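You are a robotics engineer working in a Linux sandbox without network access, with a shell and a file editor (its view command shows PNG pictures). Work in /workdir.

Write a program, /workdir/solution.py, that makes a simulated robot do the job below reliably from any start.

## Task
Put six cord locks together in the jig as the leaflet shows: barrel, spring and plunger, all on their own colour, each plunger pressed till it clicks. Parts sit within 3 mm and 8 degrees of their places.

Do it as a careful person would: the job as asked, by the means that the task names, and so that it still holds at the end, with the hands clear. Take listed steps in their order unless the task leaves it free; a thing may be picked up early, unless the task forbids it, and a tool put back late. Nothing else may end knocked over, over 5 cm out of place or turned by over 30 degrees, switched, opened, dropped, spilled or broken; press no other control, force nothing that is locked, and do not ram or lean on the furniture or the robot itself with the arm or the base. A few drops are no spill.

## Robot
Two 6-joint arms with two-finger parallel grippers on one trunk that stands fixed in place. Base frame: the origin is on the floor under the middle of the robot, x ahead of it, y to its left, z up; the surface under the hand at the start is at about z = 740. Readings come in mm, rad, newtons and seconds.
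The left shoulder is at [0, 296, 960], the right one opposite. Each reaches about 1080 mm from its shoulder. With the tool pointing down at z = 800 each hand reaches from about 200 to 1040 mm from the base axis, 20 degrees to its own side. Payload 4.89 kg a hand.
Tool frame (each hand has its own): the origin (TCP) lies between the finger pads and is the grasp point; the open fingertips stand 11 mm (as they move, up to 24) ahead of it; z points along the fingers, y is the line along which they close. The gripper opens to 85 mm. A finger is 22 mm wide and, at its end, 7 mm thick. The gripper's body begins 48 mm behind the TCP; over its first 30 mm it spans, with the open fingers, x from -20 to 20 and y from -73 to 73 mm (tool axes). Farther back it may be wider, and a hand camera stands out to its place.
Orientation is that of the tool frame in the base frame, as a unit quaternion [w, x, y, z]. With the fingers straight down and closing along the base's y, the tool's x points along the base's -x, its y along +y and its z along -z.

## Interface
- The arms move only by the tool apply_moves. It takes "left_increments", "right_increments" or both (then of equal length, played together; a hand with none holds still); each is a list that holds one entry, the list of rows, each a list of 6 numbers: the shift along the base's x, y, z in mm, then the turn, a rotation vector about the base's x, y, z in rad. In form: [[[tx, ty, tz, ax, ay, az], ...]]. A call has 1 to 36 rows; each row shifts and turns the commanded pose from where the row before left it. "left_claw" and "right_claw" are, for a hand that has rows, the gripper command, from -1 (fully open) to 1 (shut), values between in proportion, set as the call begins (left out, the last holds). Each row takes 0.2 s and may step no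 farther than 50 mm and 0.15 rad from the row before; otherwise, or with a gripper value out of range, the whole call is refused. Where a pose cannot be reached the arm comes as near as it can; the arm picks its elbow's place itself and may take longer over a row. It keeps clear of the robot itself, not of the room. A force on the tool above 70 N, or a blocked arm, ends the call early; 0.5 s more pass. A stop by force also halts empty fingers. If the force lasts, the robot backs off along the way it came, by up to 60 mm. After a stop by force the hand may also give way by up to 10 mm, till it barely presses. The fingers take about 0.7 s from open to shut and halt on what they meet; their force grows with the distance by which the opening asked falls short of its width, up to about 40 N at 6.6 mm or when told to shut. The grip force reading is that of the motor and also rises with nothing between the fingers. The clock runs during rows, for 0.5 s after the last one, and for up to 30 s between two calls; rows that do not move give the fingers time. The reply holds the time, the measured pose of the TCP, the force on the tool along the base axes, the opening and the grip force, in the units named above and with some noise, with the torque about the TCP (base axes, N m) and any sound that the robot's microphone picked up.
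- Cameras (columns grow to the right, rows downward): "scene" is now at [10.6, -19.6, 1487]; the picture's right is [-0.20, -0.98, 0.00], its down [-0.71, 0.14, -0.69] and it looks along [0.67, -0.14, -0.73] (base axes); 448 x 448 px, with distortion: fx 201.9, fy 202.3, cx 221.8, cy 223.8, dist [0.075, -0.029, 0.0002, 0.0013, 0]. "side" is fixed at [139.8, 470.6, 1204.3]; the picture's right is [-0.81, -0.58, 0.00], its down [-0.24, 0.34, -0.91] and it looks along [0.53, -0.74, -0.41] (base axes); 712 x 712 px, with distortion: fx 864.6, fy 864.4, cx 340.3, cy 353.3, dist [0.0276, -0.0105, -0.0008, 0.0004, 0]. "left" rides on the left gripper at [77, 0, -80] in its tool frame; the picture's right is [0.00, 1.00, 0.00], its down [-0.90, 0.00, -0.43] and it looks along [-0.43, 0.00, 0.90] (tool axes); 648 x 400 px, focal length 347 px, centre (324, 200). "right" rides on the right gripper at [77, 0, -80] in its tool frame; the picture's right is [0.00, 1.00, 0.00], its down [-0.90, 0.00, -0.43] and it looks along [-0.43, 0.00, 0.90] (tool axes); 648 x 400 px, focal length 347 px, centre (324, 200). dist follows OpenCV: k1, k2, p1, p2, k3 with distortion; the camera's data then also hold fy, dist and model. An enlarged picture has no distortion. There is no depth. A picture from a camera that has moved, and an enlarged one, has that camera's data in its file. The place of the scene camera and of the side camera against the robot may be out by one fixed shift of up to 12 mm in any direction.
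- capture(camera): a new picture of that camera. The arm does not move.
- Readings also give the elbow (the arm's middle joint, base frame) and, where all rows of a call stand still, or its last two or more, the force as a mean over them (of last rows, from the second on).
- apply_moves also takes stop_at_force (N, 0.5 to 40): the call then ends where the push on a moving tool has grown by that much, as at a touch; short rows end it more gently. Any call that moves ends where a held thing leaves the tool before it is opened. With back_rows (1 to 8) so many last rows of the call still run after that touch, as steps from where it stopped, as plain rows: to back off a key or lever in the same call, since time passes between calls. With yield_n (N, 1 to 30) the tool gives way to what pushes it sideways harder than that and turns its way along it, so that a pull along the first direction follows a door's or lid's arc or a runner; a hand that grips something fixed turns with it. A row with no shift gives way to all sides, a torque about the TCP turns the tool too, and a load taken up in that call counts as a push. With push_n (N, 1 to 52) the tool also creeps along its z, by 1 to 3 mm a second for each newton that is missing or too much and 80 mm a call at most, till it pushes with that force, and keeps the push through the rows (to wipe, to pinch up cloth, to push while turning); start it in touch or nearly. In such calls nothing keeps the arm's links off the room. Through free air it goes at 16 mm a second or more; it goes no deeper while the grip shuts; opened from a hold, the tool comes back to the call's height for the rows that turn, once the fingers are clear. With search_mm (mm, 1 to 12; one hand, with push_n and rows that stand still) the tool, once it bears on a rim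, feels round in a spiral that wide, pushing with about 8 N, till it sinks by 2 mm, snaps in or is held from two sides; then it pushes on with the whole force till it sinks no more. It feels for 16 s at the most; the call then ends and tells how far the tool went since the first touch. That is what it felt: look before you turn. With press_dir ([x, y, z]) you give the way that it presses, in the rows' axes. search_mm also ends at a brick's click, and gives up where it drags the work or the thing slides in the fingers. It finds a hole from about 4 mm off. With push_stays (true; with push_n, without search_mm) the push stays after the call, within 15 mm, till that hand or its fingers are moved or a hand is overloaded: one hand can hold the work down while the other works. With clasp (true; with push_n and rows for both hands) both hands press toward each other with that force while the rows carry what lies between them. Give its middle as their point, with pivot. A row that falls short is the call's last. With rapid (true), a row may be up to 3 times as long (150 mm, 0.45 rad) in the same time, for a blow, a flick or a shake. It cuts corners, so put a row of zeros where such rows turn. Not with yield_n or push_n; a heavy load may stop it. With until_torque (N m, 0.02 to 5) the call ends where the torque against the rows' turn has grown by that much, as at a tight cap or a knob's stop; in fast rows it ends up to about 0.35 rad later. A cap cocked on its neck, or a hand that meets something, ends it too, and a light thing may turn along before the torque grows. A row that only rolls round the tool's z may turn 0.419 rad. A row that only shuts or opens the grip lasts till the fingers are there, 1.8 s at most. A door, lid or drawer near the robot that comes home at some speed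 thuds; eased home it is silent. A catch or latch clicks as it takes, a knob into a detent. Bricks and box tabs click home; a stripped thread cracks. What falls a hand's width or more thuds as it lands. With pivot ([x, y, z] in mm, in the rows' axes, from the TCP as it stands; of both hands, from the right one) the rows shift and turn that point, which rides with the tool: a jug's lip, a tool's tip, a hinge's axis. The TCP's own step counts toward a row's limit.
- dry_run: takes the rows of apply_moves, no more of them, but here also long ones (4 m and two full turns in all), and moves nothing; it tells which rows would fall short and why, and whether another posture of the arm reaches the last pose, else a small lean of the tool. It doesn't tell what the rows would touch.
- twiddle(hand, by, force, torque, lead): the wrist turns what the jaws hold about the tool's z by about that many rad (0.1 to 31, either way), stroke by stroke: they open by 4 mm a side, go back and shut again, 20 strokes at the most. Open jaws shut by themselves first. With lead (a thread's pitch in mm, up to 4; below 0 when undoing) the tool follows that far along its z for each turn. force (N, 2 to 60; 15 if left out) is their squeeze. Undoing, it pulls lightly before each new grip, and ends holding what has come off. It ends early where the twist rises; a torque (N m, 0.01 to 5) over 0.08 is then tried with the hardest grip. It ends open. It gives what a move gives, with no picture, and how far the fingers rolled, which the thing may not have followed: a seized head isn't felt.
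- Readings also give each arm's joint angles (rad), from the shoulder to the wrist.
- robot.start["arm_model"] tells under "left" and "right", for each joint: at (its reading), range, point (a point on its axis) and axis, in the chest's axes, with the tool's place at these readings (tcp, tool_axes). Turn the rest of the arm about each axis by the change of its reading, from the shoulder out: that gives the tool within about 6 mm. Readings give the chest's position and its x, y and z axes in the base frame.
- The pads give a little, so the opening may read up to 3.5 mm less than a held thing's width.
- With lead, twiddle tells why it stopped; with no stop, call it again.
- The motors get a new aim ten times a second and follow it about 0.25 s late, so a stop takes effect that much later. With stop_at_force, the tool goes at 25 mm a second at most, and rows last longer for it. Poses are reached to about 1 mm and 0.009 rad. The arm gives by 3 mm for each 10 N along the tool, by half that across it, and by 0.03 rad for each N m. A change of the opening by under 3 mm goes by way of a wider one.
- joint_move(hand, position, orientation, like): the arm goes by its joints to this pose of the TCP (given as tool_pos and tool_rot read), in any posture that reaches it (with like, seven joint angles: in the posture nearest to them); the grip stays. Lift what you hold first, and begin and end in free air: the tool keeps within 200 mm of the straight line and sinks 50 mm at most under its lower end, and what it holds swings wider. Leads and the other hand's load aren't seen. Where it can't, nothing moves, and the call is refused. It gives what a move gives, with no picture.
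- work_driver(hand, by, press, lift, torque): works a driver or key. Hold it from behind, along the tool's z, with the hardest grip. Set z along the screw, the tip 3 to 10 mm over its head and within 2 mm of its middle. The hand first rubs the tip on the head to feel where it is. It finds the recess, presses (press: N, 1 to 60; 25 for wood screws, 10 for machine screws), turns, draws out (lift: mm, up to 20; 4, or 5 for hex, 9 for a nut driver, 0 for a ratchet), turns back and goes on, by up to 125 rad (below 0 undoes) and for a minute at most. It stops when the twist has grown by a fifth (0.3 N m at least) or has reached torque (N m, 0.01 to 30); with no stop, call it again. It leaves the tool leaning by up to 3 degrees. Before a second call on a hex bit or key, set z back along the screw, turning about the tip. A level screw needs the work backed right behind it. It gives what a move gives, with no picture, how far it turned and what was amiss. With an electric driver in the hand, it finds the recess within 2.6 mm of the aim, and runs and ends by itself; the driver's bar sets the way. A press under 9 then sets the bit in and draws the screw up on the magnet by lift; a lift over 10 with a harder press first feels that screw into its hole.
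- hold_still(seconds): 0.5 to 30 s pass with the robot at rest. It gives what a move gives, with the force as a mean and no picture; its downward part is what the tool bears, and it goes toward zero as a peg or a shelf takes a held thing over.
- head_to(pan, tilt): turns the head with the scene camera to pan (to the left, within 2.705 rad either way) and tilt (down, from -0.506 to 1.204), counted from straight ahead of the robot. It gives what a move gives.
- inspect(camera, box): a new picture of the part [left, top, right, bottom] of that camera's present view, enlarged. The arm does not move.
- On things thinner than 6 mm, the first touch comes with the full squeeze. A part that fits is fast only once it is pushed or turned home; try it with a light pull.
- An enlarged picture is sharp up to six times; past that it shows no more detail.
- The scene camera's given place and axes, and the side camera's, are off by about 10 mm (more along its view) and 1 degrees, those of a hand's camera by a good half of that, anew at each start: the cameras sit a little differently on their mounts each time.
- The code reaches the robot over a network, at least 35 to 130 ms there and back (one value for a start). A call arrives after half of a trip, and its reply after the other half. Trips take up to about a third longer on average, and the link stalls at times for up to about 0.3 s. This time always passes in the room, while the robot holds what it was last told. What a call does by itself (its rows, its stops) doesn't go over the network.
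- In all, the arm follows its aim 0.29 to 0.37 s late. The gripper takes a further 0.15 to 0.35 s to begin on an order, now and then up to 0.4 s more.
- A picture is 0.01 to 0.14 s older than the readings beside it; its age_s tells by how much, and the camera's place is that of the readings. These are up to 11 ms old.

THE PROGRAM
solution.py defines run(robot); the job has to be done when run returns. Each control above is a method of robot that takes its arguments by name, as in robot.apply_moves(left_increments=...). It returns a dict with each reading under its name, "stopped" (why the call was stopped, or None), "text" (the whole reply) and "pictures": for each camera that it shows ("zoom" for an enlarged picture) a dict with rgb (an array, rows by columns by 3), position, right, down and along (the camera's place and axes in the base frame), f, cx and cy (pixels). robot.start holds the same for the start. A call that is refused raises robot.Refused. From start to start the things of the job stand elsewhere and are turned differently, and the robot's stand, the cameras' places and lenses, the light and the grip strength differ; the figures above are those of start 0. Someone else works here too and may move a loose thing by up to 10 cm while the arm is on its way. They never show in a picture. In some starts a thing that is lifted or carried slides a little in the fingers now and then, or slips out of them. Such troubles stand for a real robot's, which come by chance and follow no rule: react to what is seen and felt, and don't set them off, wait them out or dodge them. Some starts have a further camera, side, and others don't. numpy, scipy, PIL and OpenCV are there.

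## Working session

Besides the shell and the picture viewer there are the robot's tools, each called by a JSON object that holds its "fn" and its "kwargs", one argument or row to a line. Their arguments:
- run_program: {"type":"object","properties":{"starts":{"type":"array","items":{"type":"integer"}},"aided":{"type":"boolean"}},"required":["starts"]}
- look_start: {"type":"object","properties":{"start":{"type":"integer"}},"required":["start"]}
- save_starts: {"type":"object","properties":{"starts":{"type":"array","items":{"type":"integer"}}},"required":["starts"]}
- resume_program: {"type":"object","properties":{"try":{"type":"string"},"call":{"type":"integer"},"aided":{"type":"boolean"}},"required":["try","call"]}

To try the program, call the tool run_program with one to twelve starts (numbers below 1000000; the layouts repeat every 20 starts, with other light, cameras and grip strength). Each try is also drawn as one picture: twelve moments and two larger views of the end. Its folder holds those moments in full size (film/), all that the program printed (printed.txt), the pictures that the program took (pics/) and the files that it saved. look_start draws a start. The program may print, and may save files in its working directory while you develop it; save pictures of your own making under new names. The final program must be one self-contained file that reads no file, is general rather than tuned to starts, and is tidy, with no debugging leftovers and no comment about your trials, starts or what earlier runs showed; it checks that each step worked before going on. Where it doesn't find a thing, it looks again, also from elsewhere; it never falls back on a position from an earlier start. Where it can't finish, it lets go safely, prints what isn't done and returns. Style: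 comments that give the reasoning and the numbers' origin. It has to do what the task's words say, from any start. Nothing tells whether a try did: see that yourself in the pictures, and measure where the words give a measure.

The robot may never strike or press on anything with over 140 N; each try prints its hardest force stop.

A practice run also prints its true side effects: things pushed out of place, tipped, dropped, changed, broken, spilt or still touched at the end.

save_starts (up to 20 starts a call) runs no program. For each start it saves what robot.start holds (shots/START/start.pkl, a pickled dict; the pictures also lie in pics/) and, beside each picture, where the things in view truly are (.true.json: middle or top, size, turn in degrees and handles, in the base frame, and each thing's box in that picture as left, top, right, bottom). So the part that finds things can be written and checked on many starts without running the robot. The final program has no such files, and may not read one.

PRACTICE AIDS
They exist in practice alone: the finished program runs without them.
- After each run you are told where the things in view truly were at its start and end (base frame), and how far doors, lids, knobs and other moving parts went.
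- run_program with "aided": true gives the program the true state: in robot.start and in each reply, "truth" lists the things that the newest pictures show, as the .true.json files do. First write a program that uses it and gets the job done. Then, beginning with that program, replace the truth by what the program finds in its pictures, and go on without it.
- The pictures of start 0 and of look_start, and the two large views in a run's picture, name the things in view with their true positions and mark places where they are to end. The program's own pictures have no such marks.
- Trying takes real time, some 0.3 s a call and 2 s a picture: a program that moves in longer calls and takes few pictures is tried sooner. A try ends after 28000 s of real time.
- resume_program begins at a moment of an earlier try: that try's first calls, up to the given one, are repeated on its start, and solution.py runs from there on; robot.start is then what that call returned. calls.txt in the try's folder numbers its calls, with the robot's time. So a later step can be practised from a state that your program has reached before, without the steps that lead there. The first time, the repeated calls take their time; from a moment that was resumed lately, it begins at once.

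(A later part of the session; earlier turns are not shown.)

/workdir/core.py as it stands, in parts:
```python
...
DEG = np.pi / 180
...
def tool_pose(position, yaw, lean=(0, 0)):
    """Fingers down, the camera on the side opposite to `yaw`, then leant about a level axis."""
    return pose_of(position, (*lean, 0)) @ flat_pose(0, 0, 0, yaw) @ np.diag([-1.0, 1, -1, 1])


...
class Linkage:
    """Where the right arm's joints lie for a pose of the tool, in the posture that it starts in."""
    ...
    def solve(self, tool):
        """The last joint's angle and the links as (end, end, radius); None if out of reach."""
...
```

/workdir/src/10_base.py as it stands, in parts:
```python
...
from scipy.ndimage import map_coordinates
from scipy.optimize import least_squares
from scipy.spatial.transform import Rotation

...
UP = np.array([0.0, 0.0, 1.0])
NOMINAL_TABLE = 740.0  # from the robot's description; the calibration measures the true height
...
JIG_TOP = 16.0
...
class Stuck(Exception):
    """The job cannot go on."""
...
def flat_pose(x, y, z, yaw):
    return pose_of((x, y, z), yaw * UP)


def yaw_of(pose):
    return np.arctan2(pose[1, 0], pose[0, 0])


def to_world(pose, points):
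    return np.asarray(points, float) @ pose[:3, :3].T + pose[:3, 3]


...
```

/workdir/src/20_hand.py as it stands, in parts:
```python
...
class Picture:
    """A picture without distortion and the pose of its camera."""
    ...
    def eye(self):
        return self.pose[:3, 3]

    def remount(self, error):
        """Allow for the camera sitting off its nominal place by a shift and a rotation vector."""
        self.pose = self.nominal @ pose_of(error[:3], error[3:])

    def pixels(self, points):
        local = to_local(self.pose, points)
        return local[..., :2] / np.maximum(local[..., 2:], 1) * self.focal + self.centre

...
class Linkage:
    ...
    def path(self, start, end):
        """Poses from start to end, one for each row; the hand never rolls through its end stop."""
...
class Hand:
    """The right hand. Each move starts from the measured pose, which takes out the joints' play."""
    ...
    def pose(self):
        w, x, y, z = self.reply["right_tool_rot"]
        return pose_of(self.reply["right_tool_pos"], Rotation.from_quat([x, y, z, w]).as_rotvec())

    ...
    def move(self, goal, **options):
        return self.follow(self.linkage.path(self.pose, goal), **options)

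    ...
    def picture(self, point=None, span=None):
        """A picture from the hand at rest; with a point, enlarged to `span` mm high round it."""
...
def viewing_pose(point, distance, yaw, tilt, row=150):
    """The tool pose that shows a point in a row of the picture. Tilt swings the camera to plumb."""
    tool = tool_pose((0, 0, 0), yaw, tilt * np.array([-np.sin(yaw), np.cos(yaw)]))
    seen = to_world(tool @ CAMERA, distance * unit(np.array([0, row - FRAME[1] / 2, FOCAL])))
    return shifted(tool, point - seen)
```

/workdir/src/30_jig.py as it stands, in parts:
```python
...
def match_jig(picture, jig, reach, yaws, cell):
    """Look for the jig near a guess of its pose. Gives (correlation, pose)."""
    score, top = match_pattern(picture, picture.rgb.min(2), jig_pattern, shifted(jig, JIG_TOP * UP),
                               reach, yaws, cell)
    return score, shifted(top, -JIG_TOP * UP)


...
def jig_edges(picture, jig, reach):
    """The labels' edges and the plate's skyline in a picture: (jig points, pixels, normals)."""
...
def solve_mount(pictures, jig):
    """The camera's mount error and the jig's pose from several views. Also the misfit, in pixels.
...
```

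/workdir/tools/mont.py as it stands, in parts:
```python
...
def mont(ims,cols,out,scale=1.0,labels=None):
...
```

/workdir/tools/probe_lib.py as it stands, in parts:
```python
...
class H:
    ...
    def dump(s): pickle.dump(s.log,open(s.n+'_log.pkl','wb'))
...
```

```bash
cd /workdir; cat src/30_jig.py; cat tools/build.sh; cat tmp/t1.py; cat tools/probe_lib.py; ls runs runs/*
```

```text
# ------------------------------------------------------------------- the jig and the camera's mount

def level_grid(frame, x_range, y_range, z, cell):
    """Base-frame points of a level grid in a frame; the rows run along its x."""
    x, y = np.meshgrid(np.arange(*x_range, cell), np.arange(*y_range, cell), indexing="ij")
    return to_world(frame, np.stack([x, y, np.full_like(x, z)], -1))


def match_pattern(picture, image, pattern, frame, reach, yaws, cell):
    """Slide and turn a level pattern over an image, near a frame. Gives (correlation, its pose).

    `pattern(x, y)` gives the expected values within 100 mm of its middle, NaN where none is.
    """
    span = (-reach - 100, reach + 100 + cell / 2)
    seen = picture.sample(image, level_grid(frame, span, span, 0, cell))
    known = np.isfinite(seen).astype(np.float32)
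    seen = np.nan_to_num(seen)
    near = level_grid(np.eye(4), (-100, 100 + cell / 2), (-100, 100 + cell / 2), 0, cell)
    best = (0.0, frame)
    for yaw in yaws:
        expected = pattern(*to_local(flat_pose(0, 0, 0, yaw), near)[..., :2].transpose(2, 0, 1))
        used = np.isfinite(expected).astype(np.float32)
        expected = np.nan_to_num(expected).astype(np.float32)
        n, a, b, aa, bb, ab = (cv2.matchTemplate(u, v, cv2.TM_CCORR).astype(float) for u, v in (
            (known, used), (seen, used), (known, expected),
            (seen ** 2, used), (known, expected ** 2), (seen, expected)))
        spread = np.sqrt(np.maximum((n * aa - a * a) * (n * bb - b * b), 0)) + 1e-3 * n * n + 1
        score = np.where(n > 0.6 * used.sum(), (n * ab - a * b) / spread * np.sqrt(abs(n) / used.sum()), 0)
        row, column = np.unravel_index(score.argmax(), score.shape)
        if score[row, column] > best[0]:
            best = (score[row, column], frame @ flat_pose(row * cell - reach, column * cell - reach, 0, yaw))
    return best


def jig_pattern(x, y):
    """The jig's top in the darkest colour channel: a pale plate, dark pockets and labels, wood."""
    column = y - 52 * np.clip(np.round(y / 52), -1, 1)
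    pocket = np.hypot(abs(x) - POCKET_ROWS[1], np.maximum(abs(column) - 4, 0)) < 11
    label = (abs(x) < LABEL_HALF[0]) & (abs(column) < LABEL_HALF[1])
    plate = (abs(x) < JIG_HALF[0]) & (abs(y) < JIG_HALF[1])
    around = (abs(x) < JIG_HALF[0] + 14) & (abs(y) < JIG_HALF[1] + 6)
    return np.where(around, plate & ~pocket & ~label, np.nan)


def match_jig(picture, jig, reach, yaws, cell):
    """Look for the jig near a guess of its pose. Gives (correlation, pose)."""
    score, top = match_pattern(picture, picture.rgb.min(2), jig_pattern, shifted(jig, JIG_TOP * UP),
                               reach, yaws, cell)
    return score, shifted(top, -JIG_TOP * UP)


def find_edges(picture, image, pixels, normals, reach):
    """Where an image falls most steeply along each normal, within `reach` pixels, and by how much."""
    steps = np.arange(-np.ceil(reach) - 2, np.ceil(reach) + 2.1, 0.5)
    line = (pixels[:, None] + steps[:, None] * normals[:, None])[..., ::-1].transpose(2, 0, 1)
    known = np.where(picture.hidden, np.nan, image.astype(np.float32))
    profile = map_coordinates(known, line, order=1, cval=np.nan)
    fall = profile[:, :-6] - profile[:, 6:]  # over 3 pixels, the width of a blurred edge
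    peak = np.nan_to_num(fall, nan=-np.inf).argmax(1).clip(2, fall.shape[1] - 3)
    before, at, after = (fall[np.arange(len(fall)), peak + k] for k in (-2, 0, 2))
    offset = steps[peak + 3] + np.clip((after - before) / (2 * np.maximum(2 * at - before - after, 1e-6)), -1, 1)
    found = np.isfinite(offset) & (at >= np.maximum(before, after))
    return pixels + np.nan_to_num(offset)[:, None] * normals, np.where(found, at, 0)


def jig_edges(picture, jig, reach):
    """The labels' edges and the plate's skyline in a picture: (jig points, pixels, normals)."""
    rim, outward = rectangle_edges(JIG_HALF, 5, 3)
    skyline = np.sum((to_local(jig, picture.eye) - rim) * outward, 1) < -15  # no side face shows there
    label, normals = rectangle_edges(LABEL_HALF, 2, 3)
    points = np.vstack([rim[skyline]] + [label + (0, y, 0) for y in POCKET_COLUMNS]) + JIG_TOP * UP
    darker = np.vstack([outward[skyline]] + [-normals] * 3)
    pixels = picture.pixels(to_world(jig, points))
    tangent = picture.pixels(to_world(jig, points + np.cross(UP, darker))) - pixels
    normals = unit(tangent[:, ::-1] * (1, -1))
    normals *= np.sign(np.sum(normals * (picture.pixels(to_world(jig, points + darker)) - pixels), 1))[:, None]
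    found, fall = find_edges(picture, picture.rgb.min(2), pixels, normals, reach * picture.scale(jig[:3, 3]))
    clear = fall > 0.4 * np.percentile(fall, 80)
    return points[clear], found[clear], normals[clear]


def solve_mount(pictures, jig):
    """The camera's mount error and the jig's pose from several views. Also the misfit, in pixels.

    A mount error turns with the hand while the jig stays, so views at several yaws and tilts
    tell the two apart.
    """
    sightings = []
    for picture in pictures:
        score, seen = match_jig(picture, jig, 16, np.arange(-3, 3.1) * DEG, 1.0)
        if score > 0.5:
            sightings.append((picture, jig_edges(picture, seen, 2.0)))
    if len(sightings) < 4:
        return np.zeros(6), jig, np.inf

    def misfit(values):
        errors = [values[:6] / (6, 6, 6, DEG, DEG, DEG)]  # the mount is off by about 6 mm, 1 degree
        for view, (points, found, normals) in sightings:
            view.remount(values[:6])
            errors.append(np.sum((view.pixels(to_world(flat_pose(*values[6:]), points)) - found) * normals, 1))
        return np.concatenate(errors)

    values = np.r_[np.zeros(6), jig[:3, 3], yaw_of(jig)]
    for softness in (2.0, 0.4):
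        fit = least_squares(misfit, values, x_scale="jac", loss="cauchy", f_scale=softness)
        values = fit.x
        misfit(values)
        sightings = [(view, jig_edges(view, flat_pose(*values[6:]), 1.0)) for view, _ in sightings]
    return values[:6], flat_pose(*values[6:]), np.median(abs(fit.fun))
#!/bin/bash
cd /workdir
python3 - "$@" <<'P'
import sys,glob
parts=[open(f).read().strip('\n') for f in sorted(glob.glob('src/[0-9]*.py'))]
open('core.py','w').write('\n\n\n'.join(parts)+'\n')
parts+=[open(f).read().strip('\n') for f in sys.argv[1:]]
open('solution.py','w').write('\n\n\n'.join(parts)+'\n')
P
python3 -c "import solution"
import sys,pickle,time; sys.path.insert(0,'/workdir')
from core import *
np.set_printoptions(precision=3,suppress=True,linewidth=200)
print(CAMERA)
L=pickle.load(open('runs/004_start0/right_log.pkl','rb'))
def mk(p):
    P=Picture(p); tool=P.nominal@np.linalg.inv(CAMERA); tool[:3,3]=p['tool'][0]; P.nominal=tool@CAMERA; P.pose=P.nominal; P.hide_fingers(tool,85); return P
for idx in (range(16),[0,2,4,5,10,11],[1,2,3,5,10],[0,4,5,10,11,14]):
    t=time.time(); Ps=[mk(L[i]) for i in idx]
    m,j,r=solve_mount(Ps,flat_pose(741,-228,740,0.01)); print(m[:3],m[3:]/DEG,j[:3,3],yaw_of(j)/DEG,r,time.time()-t, 'pt', to_world(CAMERA@pose_of(m[:3],m[3:]),[0,40,130]))
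st=pickle.load(open('shots/0/start.pkl','rb')); K=Linkage(st); print(vars(K))
print(K.solve(tool_pose([560.3,-520.4,763.7],90*DEG)))
for s in range(20):
    st=pickle.load(open(f'shots/{s}/start.pkl','rb')); p=st['pictures']['scene']
    t=time.time(); sc,j=match_jig(Picture(p),flat_pose(600,-200,740,0),400,np.arange(-20,21,5)*DEG,4.); print(s,round(sc,2),j[:2,3],yaw_of(j)/DEG,time.time()-t)
import numpy as np, cv2, time, pickle
from scipy.spatial.transform import Rotation as Rot
np.set_printoptions(precision=2,suppress=True,linewidth=200)
def q2R(q): return Rot.from_quat([q[1],q[2],q[3],q[0]]).as_matrix()
DOWN=np.diag([-1.,1,-1])
def Rz(a): return Rot.from_rotvec([0,0,np.radians(a)]).as_matrix()
def Ry(a): return Rot.from_rotvec([0,np.radians(a),0]).as_matrix()
def ori(yaw,tilt=0): return Rz(yaw)@Ry(tilt)@DOWN
class H:
    def __init__(s,robot,name):
        s.robot=robot; s.n=name; s.r=robot.start
        s.p=np.array(s.r[name+'_tool_pos']); s.R=q2R(s.r[name+'_tool_rot']); s.log=[]
    def meas(s): return np.array(s.r[s.n+'_tool_pos']), q2R(s.r[s.n+'_tool_rot'])
    def rows(s,rows,claw=None,**kw):
        a={s.n+'_increments':[[list(map(float,r)) for r in rows]]}
        if claw is not None: a[s.n+'_claw']=float(claw)
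        s.r=s.robot.apply_moves(**a,**kw)
        for r in rows:
            s.p=s.p+np.array(r[:3]); s.R=Rot.from_rotvec(r[3:]).as_matrix()@s.R
        return s.r
    def go(s,p,R=None,step=40,still=0,claw=None,quiet=False,**kw):
        R=s.R if R is None else R
        d=np.array(p,float)-s.p; w=Rot.from_matrix(R@s.R.T).as_rotvec()
        n=int(max(1,np.ceil(np.linalg.norm(d)/step),np.ceil(np.linalg.norm(w)/0.14)))
        s.rows([list(d/n)+list(w/n)]*n+[[0]*6]*still,claw,**kw)
        if not quiet: s.say('go')
        return s.r
    def say(s,t=''):
        p,R=s.meas(); r=s.r
        print(t,s.n,'t',r['clock'],'cmd',s.p,'err',p-s.p,'rot',Rot.from_matrix(R@s.R.T).as_rotvec()*1000,'F',r[s.n+'_force'],'w',r[s.n+'_width'],'g',r[s.n+'_grasp_force'],r['stopped'] or '', [l for l in r['text'].split('\n') if 'sound' in l or 'heard' in l or 'click' in l])
    def hold(s,t):
        s.r=s.robot.hold_still(seconds=t); s.say('hold')
    def pic(s,box=None,cam=None):
        cam=cam or s.n
        r=s.robot.capture(camera=cam) if box is None else s.robot.inspect(camera=cam,box=[int(b) for b in box])
        p=dict(r['pictures'][cam if box is None else 'zoom']); p['tool']=s.meas(); s.log.append(p); return p
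    def dump(s): pickle.dump(s.log,open(s.n+'_log.pkl','wb'))
    def px(s,X):
        p,R=s.meas(); c=R.T@(np.array(X)-p)-np.array([77,0,-80.])
        a=np.array([-0.4305,0,0.9026]); d=np.array([-0.9026,0,-0.4305])
        return np.array([324+347*c[1]/(c@a),200+347*(c@d)/(c@a)])
    def zoom(s,X,k):
        u,v=s.px(X); w,h=324/k,200/k
        u=np.clip(u,w,648-w); v=np.clip(v,h,400-h)
        return s.pic([u-w,v-h,u+w,v+h])
    def to(s,p,R=None,step=40,still=0,claw=None,n=None,quiet=False,**kw):
        s.p,R0=s.meas(); R=s.R if R is None else R; s.R=R0
        r=s.go(p,R,step,still,claw,quiet,**kw); s.R=R; return r
    def fine(s,p,R=None,tol=0.3):
        s.to(p,R,still=1,quiet=True)
        for i in range(4):
            if np.linalg.norm(s.meas()[0]-p)<tol: break
            s.to(p,R,quiet=True)
        s.say('fine%d'%i)
    def grip(s,w):
        s.rows([[0]*6],claw=max(-1,min(1,1-w/41.7))); s.say('grip')
    def touch(s,d,step=0.5,f=2):
        d=np.array(d,float); n=int(np.ceil(np.linalg.norm(d)/step))
        s.rows([list(d/n)+[0,0,0]]*n,stop_at_force=f); print('touch',s.meas()[0],s.r[s.n+'_force'],s.r['stopped'],s.r[s.n+'_width'])
    def side(s,X,k=5):
        c=s.robot.start['pictures']['side']; q=np.array(X)-c['position']; u=c['cx']+c['f']*(q@c['right'])/(q@c['along']); v=c['cy']+c['f']*(q@c['down'])/(q@c['along']); h=356/k
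        u=np.clip(u,h,712-h); v=np.clip(v,h,712-h)
        return s.pic([u-h,v-h,u+h,v+h],'side')
runs:
002_start0
003_start0
004_start0
005_start0

runs/002_start0:
calls.txt
film
film.png
pics
printed.txt
solution.py

runs/003_start0:
calls.txt
film
film.png
pics
printed.txt
right_log.pkl
solution.py

runs/004_start0:
calls.txt
film
film.png
pics
printed.txt
right_log.pkl
solution.py

runs/005_start0:
calls.txt
film
film.png
pics
printed.txt
right_log.pkl
solution.py
```

{"fn": "look_start", "kwargs": {
  "start": 9
}}

```text
clock: 0.0
left_tool_pos: [555.0, 77.1, 1034.2]
left_tool_rot: [0.0, 0.0, 1.0, 0.0]
left_force: [0.9, 0.2, 0.3]
left_wrist_torque: [0.0, -0.02, -0.01]
left_width: 85.1
left_grasp_force: 0.1
left_joint angles: [0.38, 0.255, 0.0, 1.562, 1.817, 1.571, 0.38]
left_elbow: [154.6, 373.9, 1372.0]
right_tool_pos: [590.2, -387.9, 1073.3]
right_tool_rot: [0.0, 0.0, 1.0, -0.001]
right_force: [-0.2, 0.5, 0.4]
right_wrist_torque: [-0.01, 0.01, 0.01]
right_width: 85.2
right_grasp_force: 0.0
right_joint angles: [-0.194, 0.066, 0.0, 1.682, 1.749, 1.573, -0.194]
right_elbow: [89.0, -423.0, 1384.5]
chest position: [-0.0, 0.1, 960.0]
chest axes: [[1.0, -0.0002, 0.0], [0.0002, 1.0, 0.0], [0.0, 0.0, 1.0]]
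head pan, tilt: [-0.131, 0.958]
pictures: runs/006_start9/pics/000_scene.png, runs/006_start9/pics/000_right.png, runs/006_start9/pics/000_left.png, runs/006_start9/pics/000_side.png
```

```bash
cd /workdir; ls shots/9 shots/9/pics; python3 - <<'P'
import json,glob,pickle
for f in sorted(glob.glob('shots/9/pics/*scene*.true.json')):
    d=json.load(open(f)); 
    for t in (d if isinstance(d,list) else d.get('things',d)): print(t)
print(pickle.load(open('tmp/jigs.pkl','rb')))
P
cat tools/mont.py; cat tools/vis.py | head -60
```

```text
shots/9:
pics
start.pkl

shots/9/pics:
000_left.json
000_left.png
000_left.true.json
000_right.json
000_right.png
000_right.true.json
000_scene.json
000_scene.png
000_scene.true.json
000_side.json
000_side.png
000_side.true.json
{'name': 'lock barrel', 'centre': [538.0, -236.0, 758.0], 'size': [28.0, 20.0, 36.0], 'yaw': 154.0, 'tilt': 0, 'foot_top_z': [740.0, 776.0], 'box': [253, 207, 258, 216]}
{'name': 'barrel spring', 'centre': [869.0, -61.0, 750.0], 'size': [10.0, 9.0, 20.0], 'yaw': 65.0, 'tilt': 0, 'foot_top_z': [740.0, 760.0]}
{'name': 'lock barrel', 'centre': [776.0, -56.0, 758.0], 'size': [28.0, 20.0, 36.0], 'yaw': 171.0, 'tilt': 0, 'foot_top_z': [740.0, 776.0], 'box': [207, 175, 211, 184]}
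{'name': 'barrel spring', 'centre': [719.0, -231.0, 751.0], 'size': [10.0, 9.0, 20.0], 'yaw': 46.0, 'tilt': 90, 'foot_top_z': [745.0, 756.0]}
{'name': 'lock barrel', 'centre': [580.0, 0.0, 758.0], 'size': [28.0, 20.0, 36.0], 'yaw': -60.0, 'tilt': 0, 'foot_top_z': [740.0, 776.0], 'box': [198, 207, 205, 216]}
{'name': 'barrel spring', 'centre': [547.0, -62.0, 750.0], 'size': [10.0, 9.0, 20.0], 'yaw': -37.0, 'tilt': 0, 'foot_top_z': [740.0, 760.0]}
{'name': 'lock barrel', 'centre': [873.0, -209.0, 758.0], 'size': [28.0, 20.0, 36.0], 'yaw': 20.0, 'tilt': 0, 'foot_top_z': [740.0, 776.0], 'box': [233, 160, 238, 168]}
{'name': 'barrel spring', 'centre': [549.0, 47.0, 750.0], 'size': [10.0, 9.0, 20.0], 'yaw': -71.0, 'tilt': 0, 'foot_top_z': [740.0, 760.0]}
{'name': 'lock barrel', 'centre': [646.0, -73.0, 758.0], 'size': [28.0, 20.0, 36.0], 'yaw': -98.0, 'tilt': 0, 'foot_top_z': [740.0, 776.0], 'box': [213, 195, 219, 203]}
{'name': 'barrel spring', 'centre': [672.0, -172.0, 745.0], 'size': [10.0, 9.0, 20.0], 'yaw': 103.0, 'tilt': 90, 'foot_top_z': [739.0, 750.0]}
{'name': 'lock barrel', 'centre': [789.0, 161.0, 758.0], 'size': [28.0, 20.0, 36.0], 'yaw': 34.0, 'tilt': 0, 'foot_top_z': [740.0, 776.0], 'box': [161, 178, 168, 187]}
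{'name': 'barrel spring', 'centre': [773.0, -231.0, 751.0], 'size': [10.0, 9.0, 20.0], 'yaw': 25.0, 'tilt': 90, 'foot_top_z': [744.0, 757.0]}
{'name': 'oval plunger', 'centre': [679.0, -244.0, 754.0], 'size': [25.0, 17.0, 28.0], 'yaw': 86.0, 'tilt': 0, 'foot_top_z': [740.0, 768.0], 'box': [248, 186, 253, 193]}
{'name': 'oval plunger', 'centre': [567.0, -399.0, 754.0], 'size': [25.0, 17.0, 28.0], 'yaw': -29.0, 'tilt': 0, 'foot_top_z': [740.0, 768.0], 'box': [286, 199, 292, 207]}
{'name': 'oval plunger', 'centre': [842.0, -161.0, 754.0], 'size': [25.0, 17.0, 28.0], 'yaw': 79.0, 'tilt': 0, 'foot_top_z': [740.0, 768.0], 'box': [225, 167, 230, 172]}
{'name': 'oval plunger', 'centre': [547.0, -444.0, 754.0], 'size': [25.0, 17.0, 28.0], 'yaw': -82.0, 'tilt': 0, 'foot_top_z': [740.0, 768.0], 'box': [297, 202, 304, 208]}
{0: (np.int64(760), np.int64(-226), np.float64(1.5000000000000002)), 1: (np.int64(742), np.int64(-220), np.float64(1.5000000000000002)), 2: (np.int64(696), np.int64(-228), np.float64(-1.5000000000000002)), 3: (np.int64(646), np.int64(-184), np.float64(0.0)), 4: (np.int64(644), np.int64(-170), np.float64(-1.5000000000000002)), 5: (np.int64(644), np.int64(-182), np.float64(1.5000000000000002)), 6: (np.int64(744), np.int64(-286), np.float64(1.5000000000000002)), 7: (np.int64(600), np.int64(-236), np.float64(0.0)), 8: (np.int64(640), np.int64(-178), np.float64(-1.5000000000000002)), 9: (np.int64(752), np.int64(-182), np.float64(1.5000000000000002)), 10: (np.int64(754), np.int64(-232), np.float64(1.5000000000000002)), 11: (np.int64(446), np.int64(-216), np.float64(1.5000000000000002)), 12: (np.int64(740), np.int64(-262), np.float64(0.0)), 13: (np.int64(688), np.int64(-194), np.float64(-1.5000000000000002)), 14: (np.int64(646), np.int64(-280), np.float64(1.5000000000000002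)), 15: (np.int64(740), np.int64(-178), np.float64(-1.5000000000000002)), 16: (np.int64(692), np.int64(-184), np.float64(0.0)), 17: (np.int64(696), np.int64(-282), np.float64(-1.5000000000000002)), 18: (np.int64(640), np.int64(-274), np.float64(0.0)), 19: (np.int64(750), np.int64(-286), np.float64(1.5000000000000002))}
import sys,cv2,numpy as np
def mont(ims,cols,out,scale=1.0,labels=None):
    ims=[cv2.resize(i,None,fx=scale,fy=scale,interpolation=cv2.INTER_CUBIC if scale>1 else cv2.INTER_AREA) if scale!=1 else i.copy() for i in ims]
    h=max(i.shape[0] for i in ims); w=max(i.shape[1] for i in ims)
    rows=(len(ims)+cols-1)//cols
    M=np.zeros((rows*h,cols*w,3),np.uint8)
    for k,i in enumerate(ims):
        if labels: cv2.putText(i,str(labels[k]),(4,16),cv2.FONT_HERSHEY_SIMPLEX,0.5,(0,255,255),1,cv2.LINE_AA)
        M[k//cols*h:k//cols*h+i.shape[0],k%cols*w:k%cols*w+i.shape[1]]=i
    cv2.imwrite(out,M)
if __name__=='__main__':
    out=sys.argv[1]; cols=int(sys.argv[2]); sc=float(sys.argv[3]); fs=sys.argv[4:]
    mont([cv2.imread(f) for f in fs],cols,out,sc,[f[-34:] for f in fs])
import numpy as np, cv2, pickle, json
from scipy.spatial.transform import Rotation as Rot
np.set_printoptions(precision=3,suppress=True,linewidth=200)
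class V:
    def __init__(s,p,m=np.zeros(6)):
        s.p=p; s.rgb=p['rgb']; R=np.column_stack([p['right'],p['down'],p['along']]); u,_,vt=np.linalg.svd(R); s.R0=u@vt
        s.C0=np.array(p['position'],float); s.f=p['f']; s.c=np.array([p['cx']-.5,p['cy']-.5]); s.set(m)
    def set(s,m): s.C=s.C0+s.R0@m[:3]; s.R=s.R0@Rot.from_rotvec(m[3:]).as_matrix()
    def proj(s,X):
        q=(np.asarray(X,float)-s.C)@s.R; return q[...,:2]/q[...,2:]*s.f+s.c
    def ray(s,uv):
        uv=np.asarray(uv,float); d=np.concatenate([(uv-s.c)/s.f,np.ones(uv.shape[:-1]+(1,))],-1); return d@s.R.T
    def plane(s,uv,z):
        d=s.ray(uv); return s.C+d*((z-s.C[2])/d[...,2:])
    def ortho(s,x0,x1,y0,y1,z,res):
        xs=np.arange(x1,x0,-res); ys=np.arange(y1,y0,-res)
        X=np.stack([*np.meshgrid(xs,ys,indexing='ij'),np.full((len(xs),len(ys)),z)],-1)
        uv=s.proj(X).astype(np.float32)
        return cv2.remap(s.rgb,uv[...,0],uv[...,1],cv2.INTER_LINEAR)
```

View /workdir/runs/006_start9/pics/000_side.png

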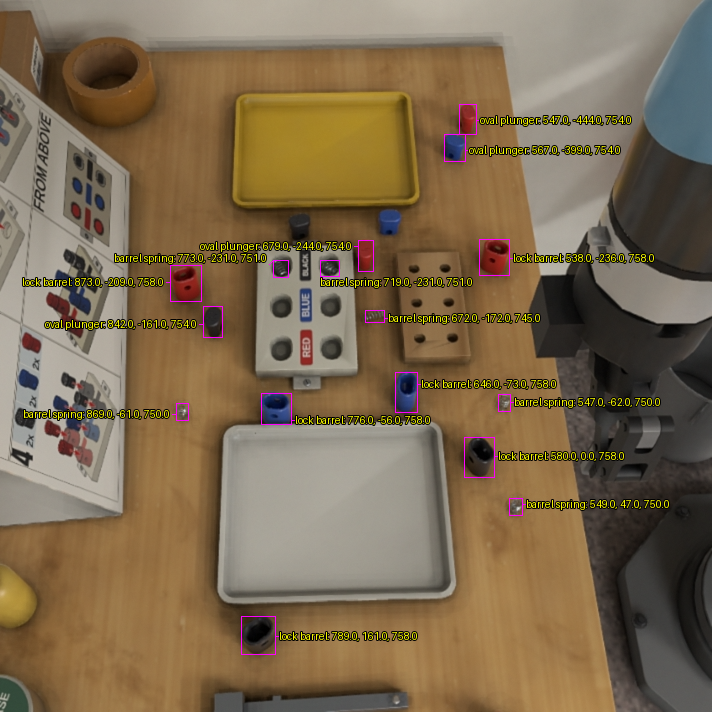

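View /workdir/runs/006_start9/pics/000_right.png

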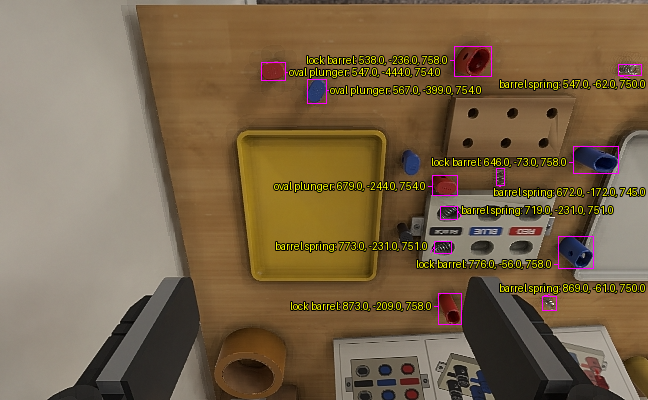

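```bash
cd /workdir; python3 - <<'P'
import pickle,sys,cv2
sys.path.insert(0,'tools'); from mont import mont
L=pickle.load(open('runs/005_start0/right_log.pkl','rb'))
print(len(L))
mont([cv2.cvtColor(p['rgb'],cv2.COLOR_RGB2BGR)[:400] if p['rgb'].shape[0]==400 else cv2.resize(cv2.cvtColor(p['rgb'],cv2.COLOR_RGB2BGR),(400,400)) for p in L],3,'tmp/m.png',0.8,list(range(len(L))))
P
```

```text
18
```

View /workdir/tmp/m.png

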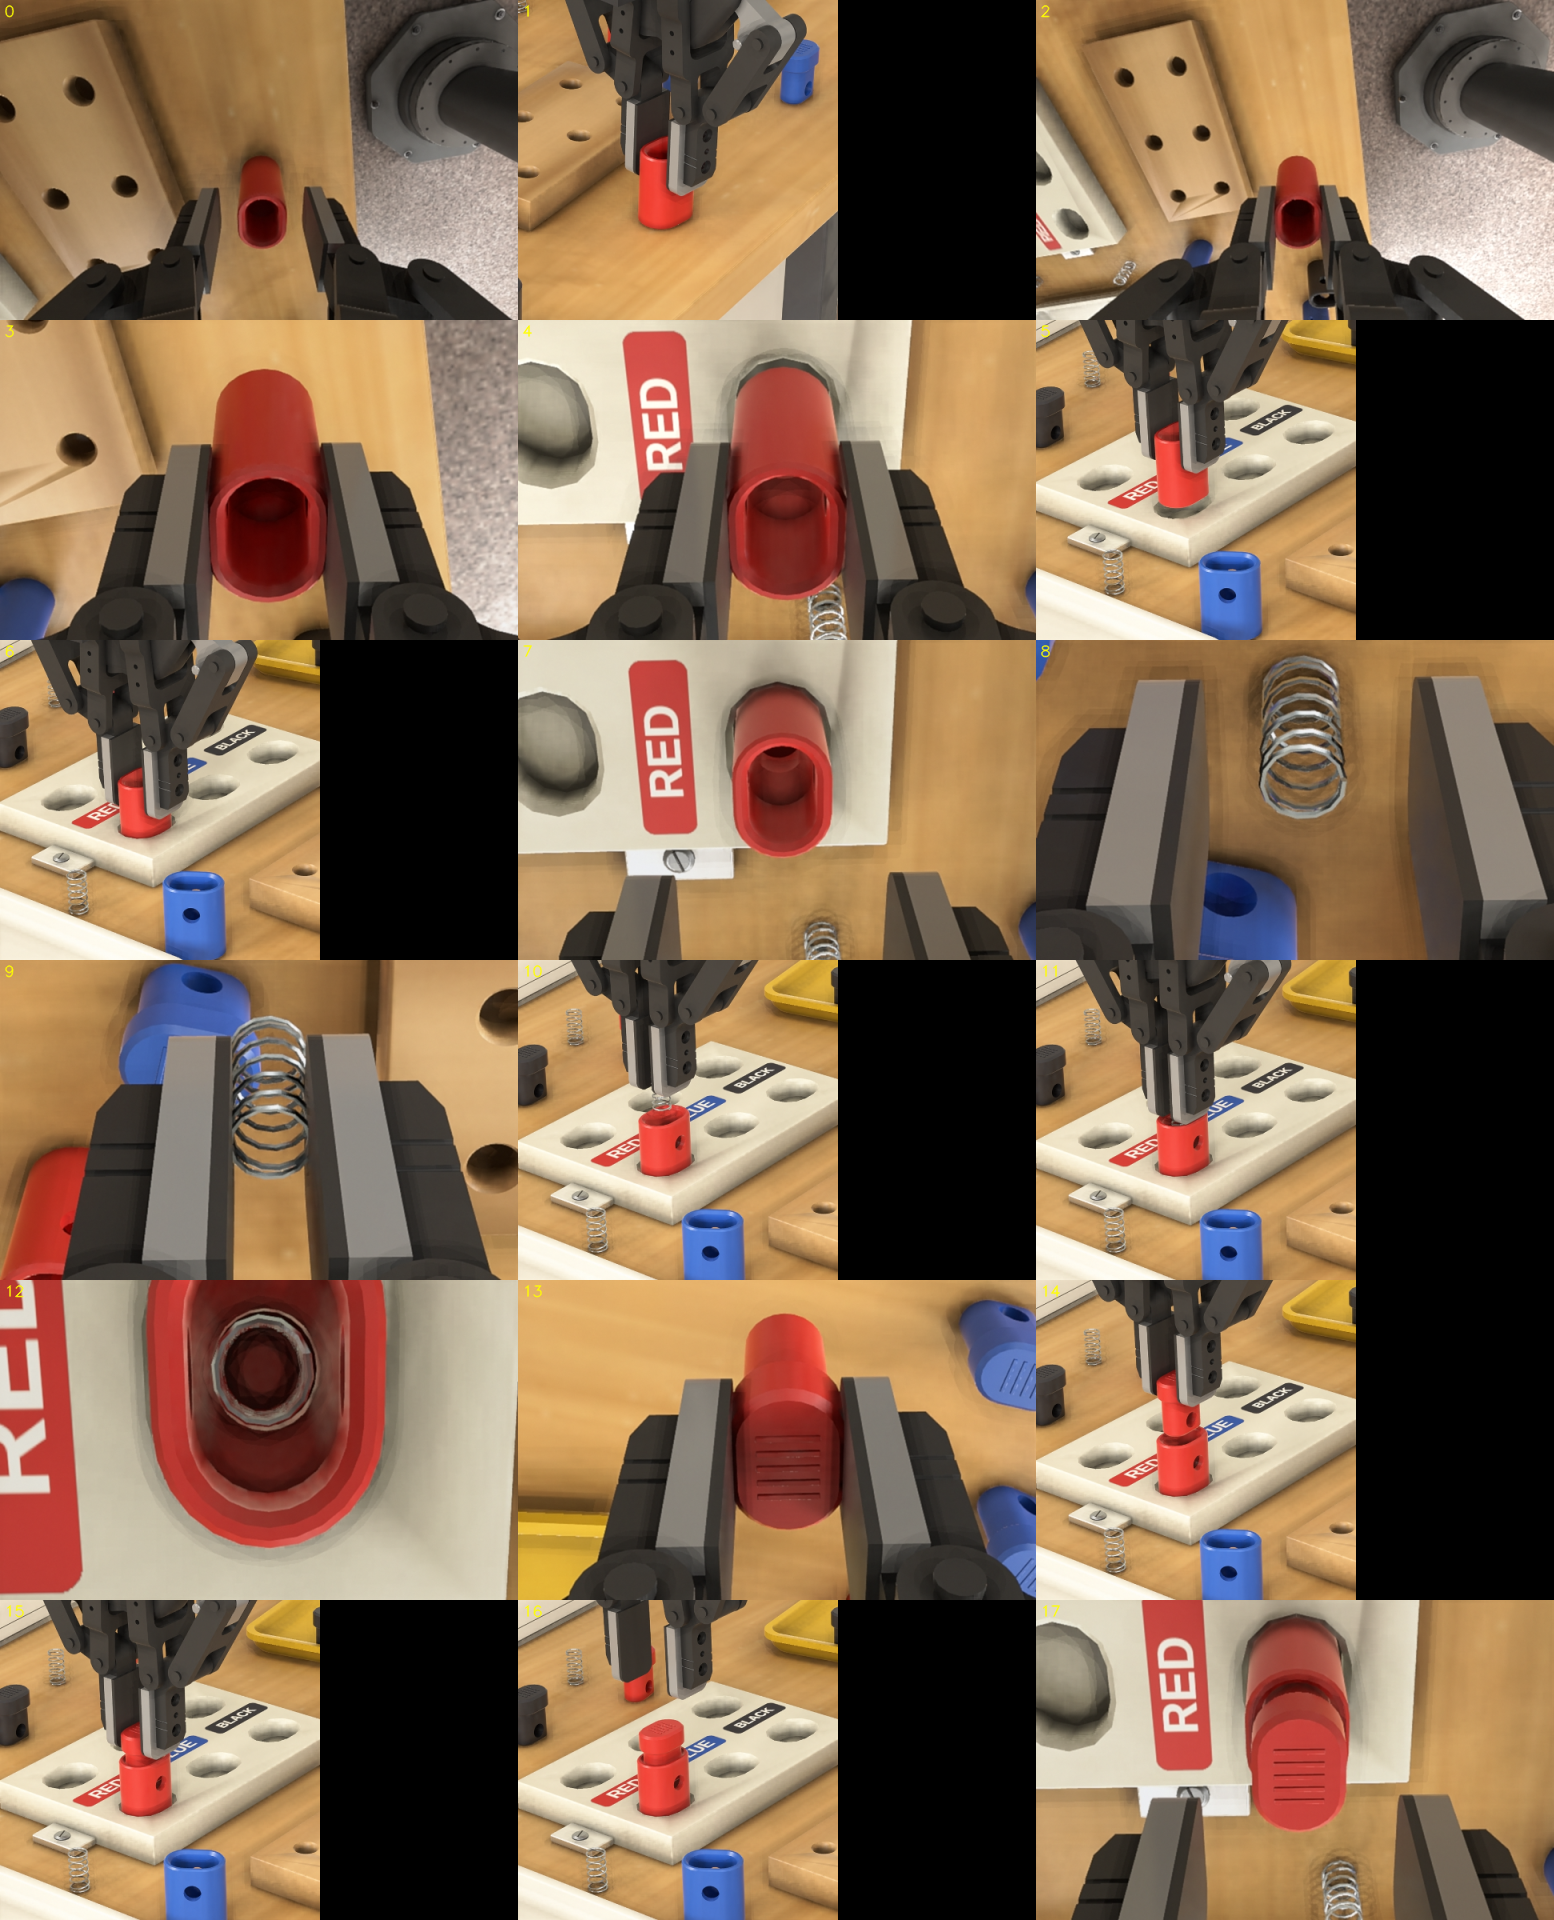

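```bash
cd /workdir; df -h . | tail -1; ls runs/005_start0/pics | head -12; cat runs/005_start0/pics/$(ls runs/005_start0/pics | grep json | sed -n 8p); echo; du -sh runs/005_start0/*; head -5 runs/005_start0/calls.txt | cut -c1-300; python3 - <<'P'
import pickle
st=pickle.load(open('shots/0/start.pkl','rb')); print(st.keys()); print({k:v for k,v in st['pictures']['scene'].items() if k!='rgb'})
P
```

```text
/dev/vda        252G  1.6G   80G   2% /
000_left.json
000_left.png
000_right.json
000_right.png
000_scene.json
000_scene.png
000_side.json
000_side.png
047_right.json
047_right.png
050_zoom.json
050_zoom.png
{"position": [518.4, -286.9, 931.9], "right": [-0.9819, 0.1892, -0.0018], "down": [0.1702, 0.8868, 0.4298], "along": [0.0829, 0.4216, -0.903], "f": 867.9, "cx": 325.2, "cy": 75.0, "age_s": 0.034}
4.0K	runs/005_start0/calls.txt
2.0M	runs/005_start0/film
1.1M	runs/005_start0/film.png
9.4M	runs/005_start0/pics
16K	runs/005_start0/printed.txt
20M	runs/005_start0/right_log.pkl
8.0K	runs/005_start0/solution.py
1 2.5 s apply_moves
2 5.7 s apply_moves
3 6.9 s apply_moves
4 7.8 s apply_moves
5 15.7 s apply_moves
dict_keys(['stopped', 'text', 'clock', 'left_tool_pos', 'left_tool_rot', 'left_force', 'left_wrist_torque', 'left_width', 'left_grasp_force', 'left_joint angles', 'left_elbow', 'right_tool_pos', 'right_tool_rot', 'right_force', 'right_wrist_torque', 'right_width', 'right_grasp_force', 'right_joint angles', 'right_elbow', 'chest position', 'chest axes', 'head pan, tilt', 'pictures', 'arm_model'])
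{'position': array([  10.6,  -19.6, 1487. ]), 'right': array([-0.1988, -0.98  ,  0.    ]), 'down': array([-0.7126,  0.1445, -0.6866]), 'along': array([ 0.6729, -0.1365, -0.7271]), 'f': 201.9, 'cx': 221.8, 'cy': 223.8, 'fy': 202.3, 'dist': array([ 0.075 , -0.029 ,  0.0002,  0.0013,  0.    ]), 'model': 'radial', 'age_s': 0.016}
```

```bash
cd /workdir; tools/build.sh; python3 - <<'P'
import pickle
from core import *
np.set_printoptions(precision=1,suppress=True,linewidth=200)
st=pickle.load(open('shots/0/start.pkl','rb')); K=Linkage(st); print(vars(K))
for p in ([560.3,-520.4,763.7],[560,-485,900],[800,-485,900],[300,-485,900]):
    r,links=K.solve(tool_pose(p,90*DEG)); print(p,r)
    for a,b,rad in links: print('   ',a,b,rad,min(a[1],b[1])-rad)
P
grep -n "left" runs/004_start0/solution.py | tail -5; grep -n -i "block" runs/00*/printed.txt | cut -c1-250
```

```text
{'base': array([  60.1, -420. ,  960. ]), 'upper_arm': np.float64(425.06165019728286), 'forearm': np.float64(391.99593110133173), 'wrist_offset': np.float64(127.0235411252576), 'tool_offset': np.float64(133.98137), 'wrist_length': np.float64(99.99481999999999), 'tool_length': np.float64(241.99704), 'roll_limit': 2.95433}
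[560.3, -520.4, 763.7] 2.0346178598217532
    [ 241.1 -480.4 1340.8] [ 294.8 -373.1 1340.8] 58 -538.3872431438244
    [ 232.1 -498.3 1340.8] [ 414.  -589.3 1005.7] 42 -631.268829580015
    [ 405.1 -607.2 1005.7] [ 470.9 -475.7 1005.7] 42 -649.1558175056801
    [ 453.  -466.7 1005.7] [ 560.3 -520.4 1005.7] 42 -562.4
    [ 560.3 -520.4 1025.7] [ 560.3 -520.4  881.7] 43 -563.4
[560, -485, 900] 1.9691088287371876
    [ 138.3 -423.7 1378.7] [ 184.8 -313.1 1378.7] 58 -481.65681390614725
    [ 130.5 -442.1 1378.7] [ 418.6 -563.3 1142. ] 42 -605.2953941593785
    [ 410.8 -581.7 1142. ] [ 467.8 -446.2 1142. ] 42 -623.7297306585398
    [ 449.4 -438.5 1142. ] [ 560. -485. 1142.] 42 -527.0
    [ 560. -485. 1162.] [ 560. -485. 1018.] 43 -528.0
[800, -485, 900] 1.8397995942903997
    [ 325.3 -465.2 1290.2] [ 357.2 -349.5 1290.2] 58 -523.1503488668525
    [ 320.  -484.4 1290.2] [ 669.8 -580.9 1142. ] 42 -622.8796101727116
    [ 664.5 -600.2 1142. ] [ 703.6 -458.4 1142. ] 42 -642.1603357221787
    [ 684.3 -453.1 1142. ] [ 800. -485. 1142.] 42 -527.0
    [ 800. -485. 1162.] [ 800. -485. 1018.] 43 -528.0
[300, -485, 900] 2.404701519799243
    [ -85.6 -219.3 1306.2] [   3.2 -138.6 1306.2] 58 -277.2760048559518
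    [-100.4 -232.7 1306.2] [ 138.7 -496.3 1142. ] 42 -538.3061145440676
    [ 123.9 -509.7 1142. ] [ 232.8 -410.9 1142. ] 42 -551.745891681409
    [ 219.4 -396.1 1142. ] [ 300. -485. 1142.] 42 -527.0
    [ 300. -485. 1162.] [ 300. -485. 1018.] 43 -528.0
51:    L=H(robot,'left'); R=H(robot,'right')
runs/005_start0/printed.txt:3:go right t 6.9 cmd [ 560. -520.  768.] err [ 1.4  0.7 48.4] rot [4.24 1.41 0.  ] F [0.0, -0.1, 0.3] w 85.5 g 0.0 stopped in row 3 (right hand): the arm was blocked; the commanded pose is now the measured one []
runs/005_start0/printed.txt:7:go right t 18.1 cmd [ 560. -520.  768.] err [-0.2  0.6  5.2] rot [4.24 7.07 0.  ] F [-0.4, -0.4, 0.1] w 85.5 g 0.1 stopped in row 1 (right hand): the arm was blocked; the commanded pose is now the measured one []
runs/005_start0/printed.txt:55:go right t 61.0 cmd [ 560. -520.  850.] err [  0.2   0.  -64. ] rot [ 2.83 -0.    0.  ] F [0.2, 0.8, -0.6] w 0.0 g 29.7 stopped in row 3 (right hand): the arm was blocked; the commanded pose is now the measured one []
```

```bash
cd /workdir; python3 - <<'P'
import re
b=open('src/10_base.py').read()
b=b.replace("from scipy.optimize import least_squares\n","")
b+='''

def robust_fit(misfit, spread, softnesses):
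    """The changes, each expected within its `spread`, that bring `misfit(changes)` nearest zero.

    One Gauss-Newton step is made for each softness; errors well above it count as outliers.
    """
    changes = np.zeros(len(spread))
    for softness in softnesses:
        errors = misfit(changes * spread)
        slopes = np.array([misfit((changes + nudge) * spread) - errors for nudge in np.eye(len(spread)) / 100]) * 100
        weighted = slopes / (softness ** 2 + errors ** 2)
        changes -= np.linalg.solve(weighted @ slopes.T + np.eye(len(spread)), weighted @ errors + changes)
    return changes * spread
'''
open('src/10_base.py','w').write(b)
j=open('src/30_jig.py').read()
i=j.index('def solve_mount')
j=j[:i]+'''def solve_mount(pictures, jig):
    """The camera's mount error and the jig's pose from several views. Also the misfit, in pixels.

    A mount error turns with the hand while the jig stays, so views at several yaws and tilts
    tell the two apart.
    """
    matches = [(picture, *match_jig(picture, jig, 20, np.arange(-4, 4.1) * DEG, 1.0)) for picture in pictures]
    sightings = [(picture, jig_edges(picture, seen, 2.0)) for picture, score, seen in matches if score > 0.5]
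    if len(sightings) < 5:
        return np.zeros(6), jig, np.inf

    def misfit(changes):
        errors = []
        for view, (points, found, normals) in sightings:
            view.remount(changes[:6])
            errors.append(np.sum((view.pixels(to_world(jig @ flat_pose(*changes[6:]), points)) - found) * normals, 1))
        return np.concatenate(errors)

    spread = np.array([6, 6, 6, DEG, DEG, DEG, 20, 20, 10, 4 * DEG])  # the mount is off by 6 mm, 1 degree
    for _ in range(2):
        changes = robust_fit(misfit, spread, np.geomspace(8, 0.4, 12))
        typical = np.median(abs(misfit(changes)))
        sightings = [(view, jig_edges(view, jig @ flat_pose(*changes[6:]), 1.0)) for view, _ in sightings]
    return changes[:6], jig @ flat_pose(*changes[6:]), typical


def spot_jig(robot):
    """The jig's pose to within 40 mm, from the head camera; the head turns until it shows."""
    ahead = flat_pose(600, -100, NOMINAL_TABLE, 0)
    for pan in (None, -0.4, 0.0, 0.4):
        if pan is not None:
            robot.head_to(pan=pan, tilt=0.9)
        shot = robot.inspect(camera="scene", box=[74, 74, 374, 374])["pictures"]["zoom"]
        score, jig = match_jig(Picture(shot), ahead, 400, np.arange(-30, 31, 5) * DEG, 4.0)
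        if score > 0.55:
            return jig
    raise Stuck("the jig is nowhere in view")


def calibrate(hand, jig):
    """Measure the hand camera's mount on the jig. Gives the jig's pose."""
    for distance in (200, 230, 180):
        hand.move(viewing_pose(jig[:3, 3], distance + 100, 0, 0), rest=2)
        _, jig = match_jig(hand.picture(), jig, 80, np.arange(-8, 8.1, 2) * DEG, 2.0)
        pictures = []
        for yaw, tilt in ((-90, 15), (-90, -15), (90, -15), (90, 15), (0, 15), (0, -15)):
            middle = to_world(jig, JIG_TOP * UP)
            hand.move(viewing_pose(middle, distance, yaw * DEG, tilt * DEG), rest=2)
            pictures.append(hand.picture(middle, 170))
        mount_error, measured, misfit = solve_mount(pictures, jig)
        if misfit < 0.6:
            hand.mount_error = mount_error
            return measured
    raise Stuck("the jig could not be measured")
'''
open('src/30_jig.py','w').write(j)
P
tools/build.sh; sed -i 's/^for s in range(20):/for s in range(0):/' tmp/t1.py; python3 tmp/t1.py 2>&1 | sed -n 5,9p
cat > tools/rec.py <<'P'
import pickle as _pickle, traceback as _traceback
class Recorder:
    def __init__(s, robot):
        s._r = robot; s.start = robot.start; s.Refused = robot.Refused; s.log = [('start', {}, s._pack(robot.start))]
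    def _pack(s, r):
        r = dict(r)
        if r.get('pictures'):
            r['pictures'] = {k: dict(p, rgb=cv2.imencode('.png', p['rgb'], [cv2.IMWRITE_PNG_COMPRESSION, 1])[1]) for k, p in r['pictures'].items()}
        return r
    def note(s, *a): s.log.append(('note', a, None))
    def __getattr__(s, name):
        def call(**kw):
            try: r = getattr(s._r, name)(**kw)
            except s.Refused as e:
                s.log.append((name, kw, {'refused': str(e)})); raise
            s.log.append((name, kw, s._pack(r))); return r
        return call
_run = run
def run(robot):
    rec = Recorder(robot)
    try: _run(rec)
    except Exception: print(_traceback.format_exc()[-1500:])
    finally: _pickle.dump(rec.log, open('log.pkl', 'wb'))
P
cat > tmp/collect.py <<'P'
def run(robot):
    np.set_printoptions(precision=2, suppress=True, linewidth=200)
    hand = Hand(robot)
    d = np.array([350, 520, 1100.]) - robot.start['left_tool_pos']; n = int(np.linalg.norm(d) / 35) + 1
    hand.reply = robot.apply_moves(left_increments=[[list(d / n) + [0, 0, 0]] * n]); print('left', hand.reply['left_tool_pos'], hand.reply['stopped'])
    rough = spot_jig(robot); jig = calibrate(hand, rough)
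    print('jig', rough[:3, 3], jig[:3, 3], yaw_of(jig) / DEG, hand.mount_error[:3], hand.mount_error[3:] / DEG)
    robot.note('cal', jig, hand.mount_error)
    o = jig[:3, 3]; truth = {}
    def snap(tag, *a):
        p = hand.picture(*a); robot.note(tag, p.tool, p.opening, *a)
        for t in robot.log[-2][2].get('truth', []):
            if t['name'] in ('lock barrel', 'barrel spring', 'oval plunger'): truth[tuple(t['centre'])] = t
    for yaw in (-90, 0):
        hand.move(tool_pose(o + (0, 0, 330), yaw * DEG), rest=2); snap('over')
    for k, v in enumerate((-235, -75, 90, 255)):
        for u in (-175, -55, 65)[::1 - 2 * (k % 2)]:
            ok = hand.move(tool_pose(o + (u, v, 170), 0), rest=2); snap('survey')
            if not ok or np.linalg.norm(hand.pose[:3, 3] - o - (u, v, 170)) > 3: print('short', u, v, hand.pose[:3, 3] - o, hand.reply['stopped'])
    print(len(truth))
    for c in sorted(truth, key=lambda c: c[1]):
        c = np.array(c)
        for du in (-35, 65):
            p = c + (du, 0, 0); p[2] = o[2] + 115; p[1] = max(p[1], o[1] - 235)
            t = tool_pose(p, 0)
            if hand.linkage.solve(t) is None: print('far', c); continue
            if not hand.move(t, rest=2): print('stop', c, hand.reply['stopped'])
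            snap('close', c, 75)
P
tools/build.sh tmp/collect.py tools/rec.py
```

```text
[-1.888  5.084  1.477] [-0.269  0.501  0.386] [ 745.034 -229.965  740.121] 0.26098145556657454 0.1740495480306516 6.424859523773193 pt [-20.764  -1.024  18.822]
[-1.802  4.772  1.777] [-0.315  0.399  0.648] [ 745.049 -230.014  739.786] -0.013353507464295337 0.13156528048854632 2.417868137359619 pt [-20.693  -1.353  19.154]
[-1.544  4.993  1.663] [-0.308  0.332  0.645] [ 745.077 -230.013  740.012] -0.04074903467247026 0.13335359067644267 1.9136717319488525 pt [-20.83   -1.246  18.969]
[-1.844  4.691  1.551] [-0.346  0.432  0.556] [ 745.056 -230.001  739.952] 0.07884711133123183 0.1299135316576908 2.423056125640869 pt [-20.576  -1.257  18.935]
{'base': array([  60.1, -420. ,  960. ]), 'upper_arm': np.float64(425.06165019728286), 'forearm': np.float64(391.99593110133173), 'wrist_offset': np.float64(127.0235411252576), 'tool_offset': np.float64(133.98137), 'wrist_length': np.float64(99.99481999999999), 'tool_length': np.float64(241.99704), 'roll_limit': 2.95433}
```

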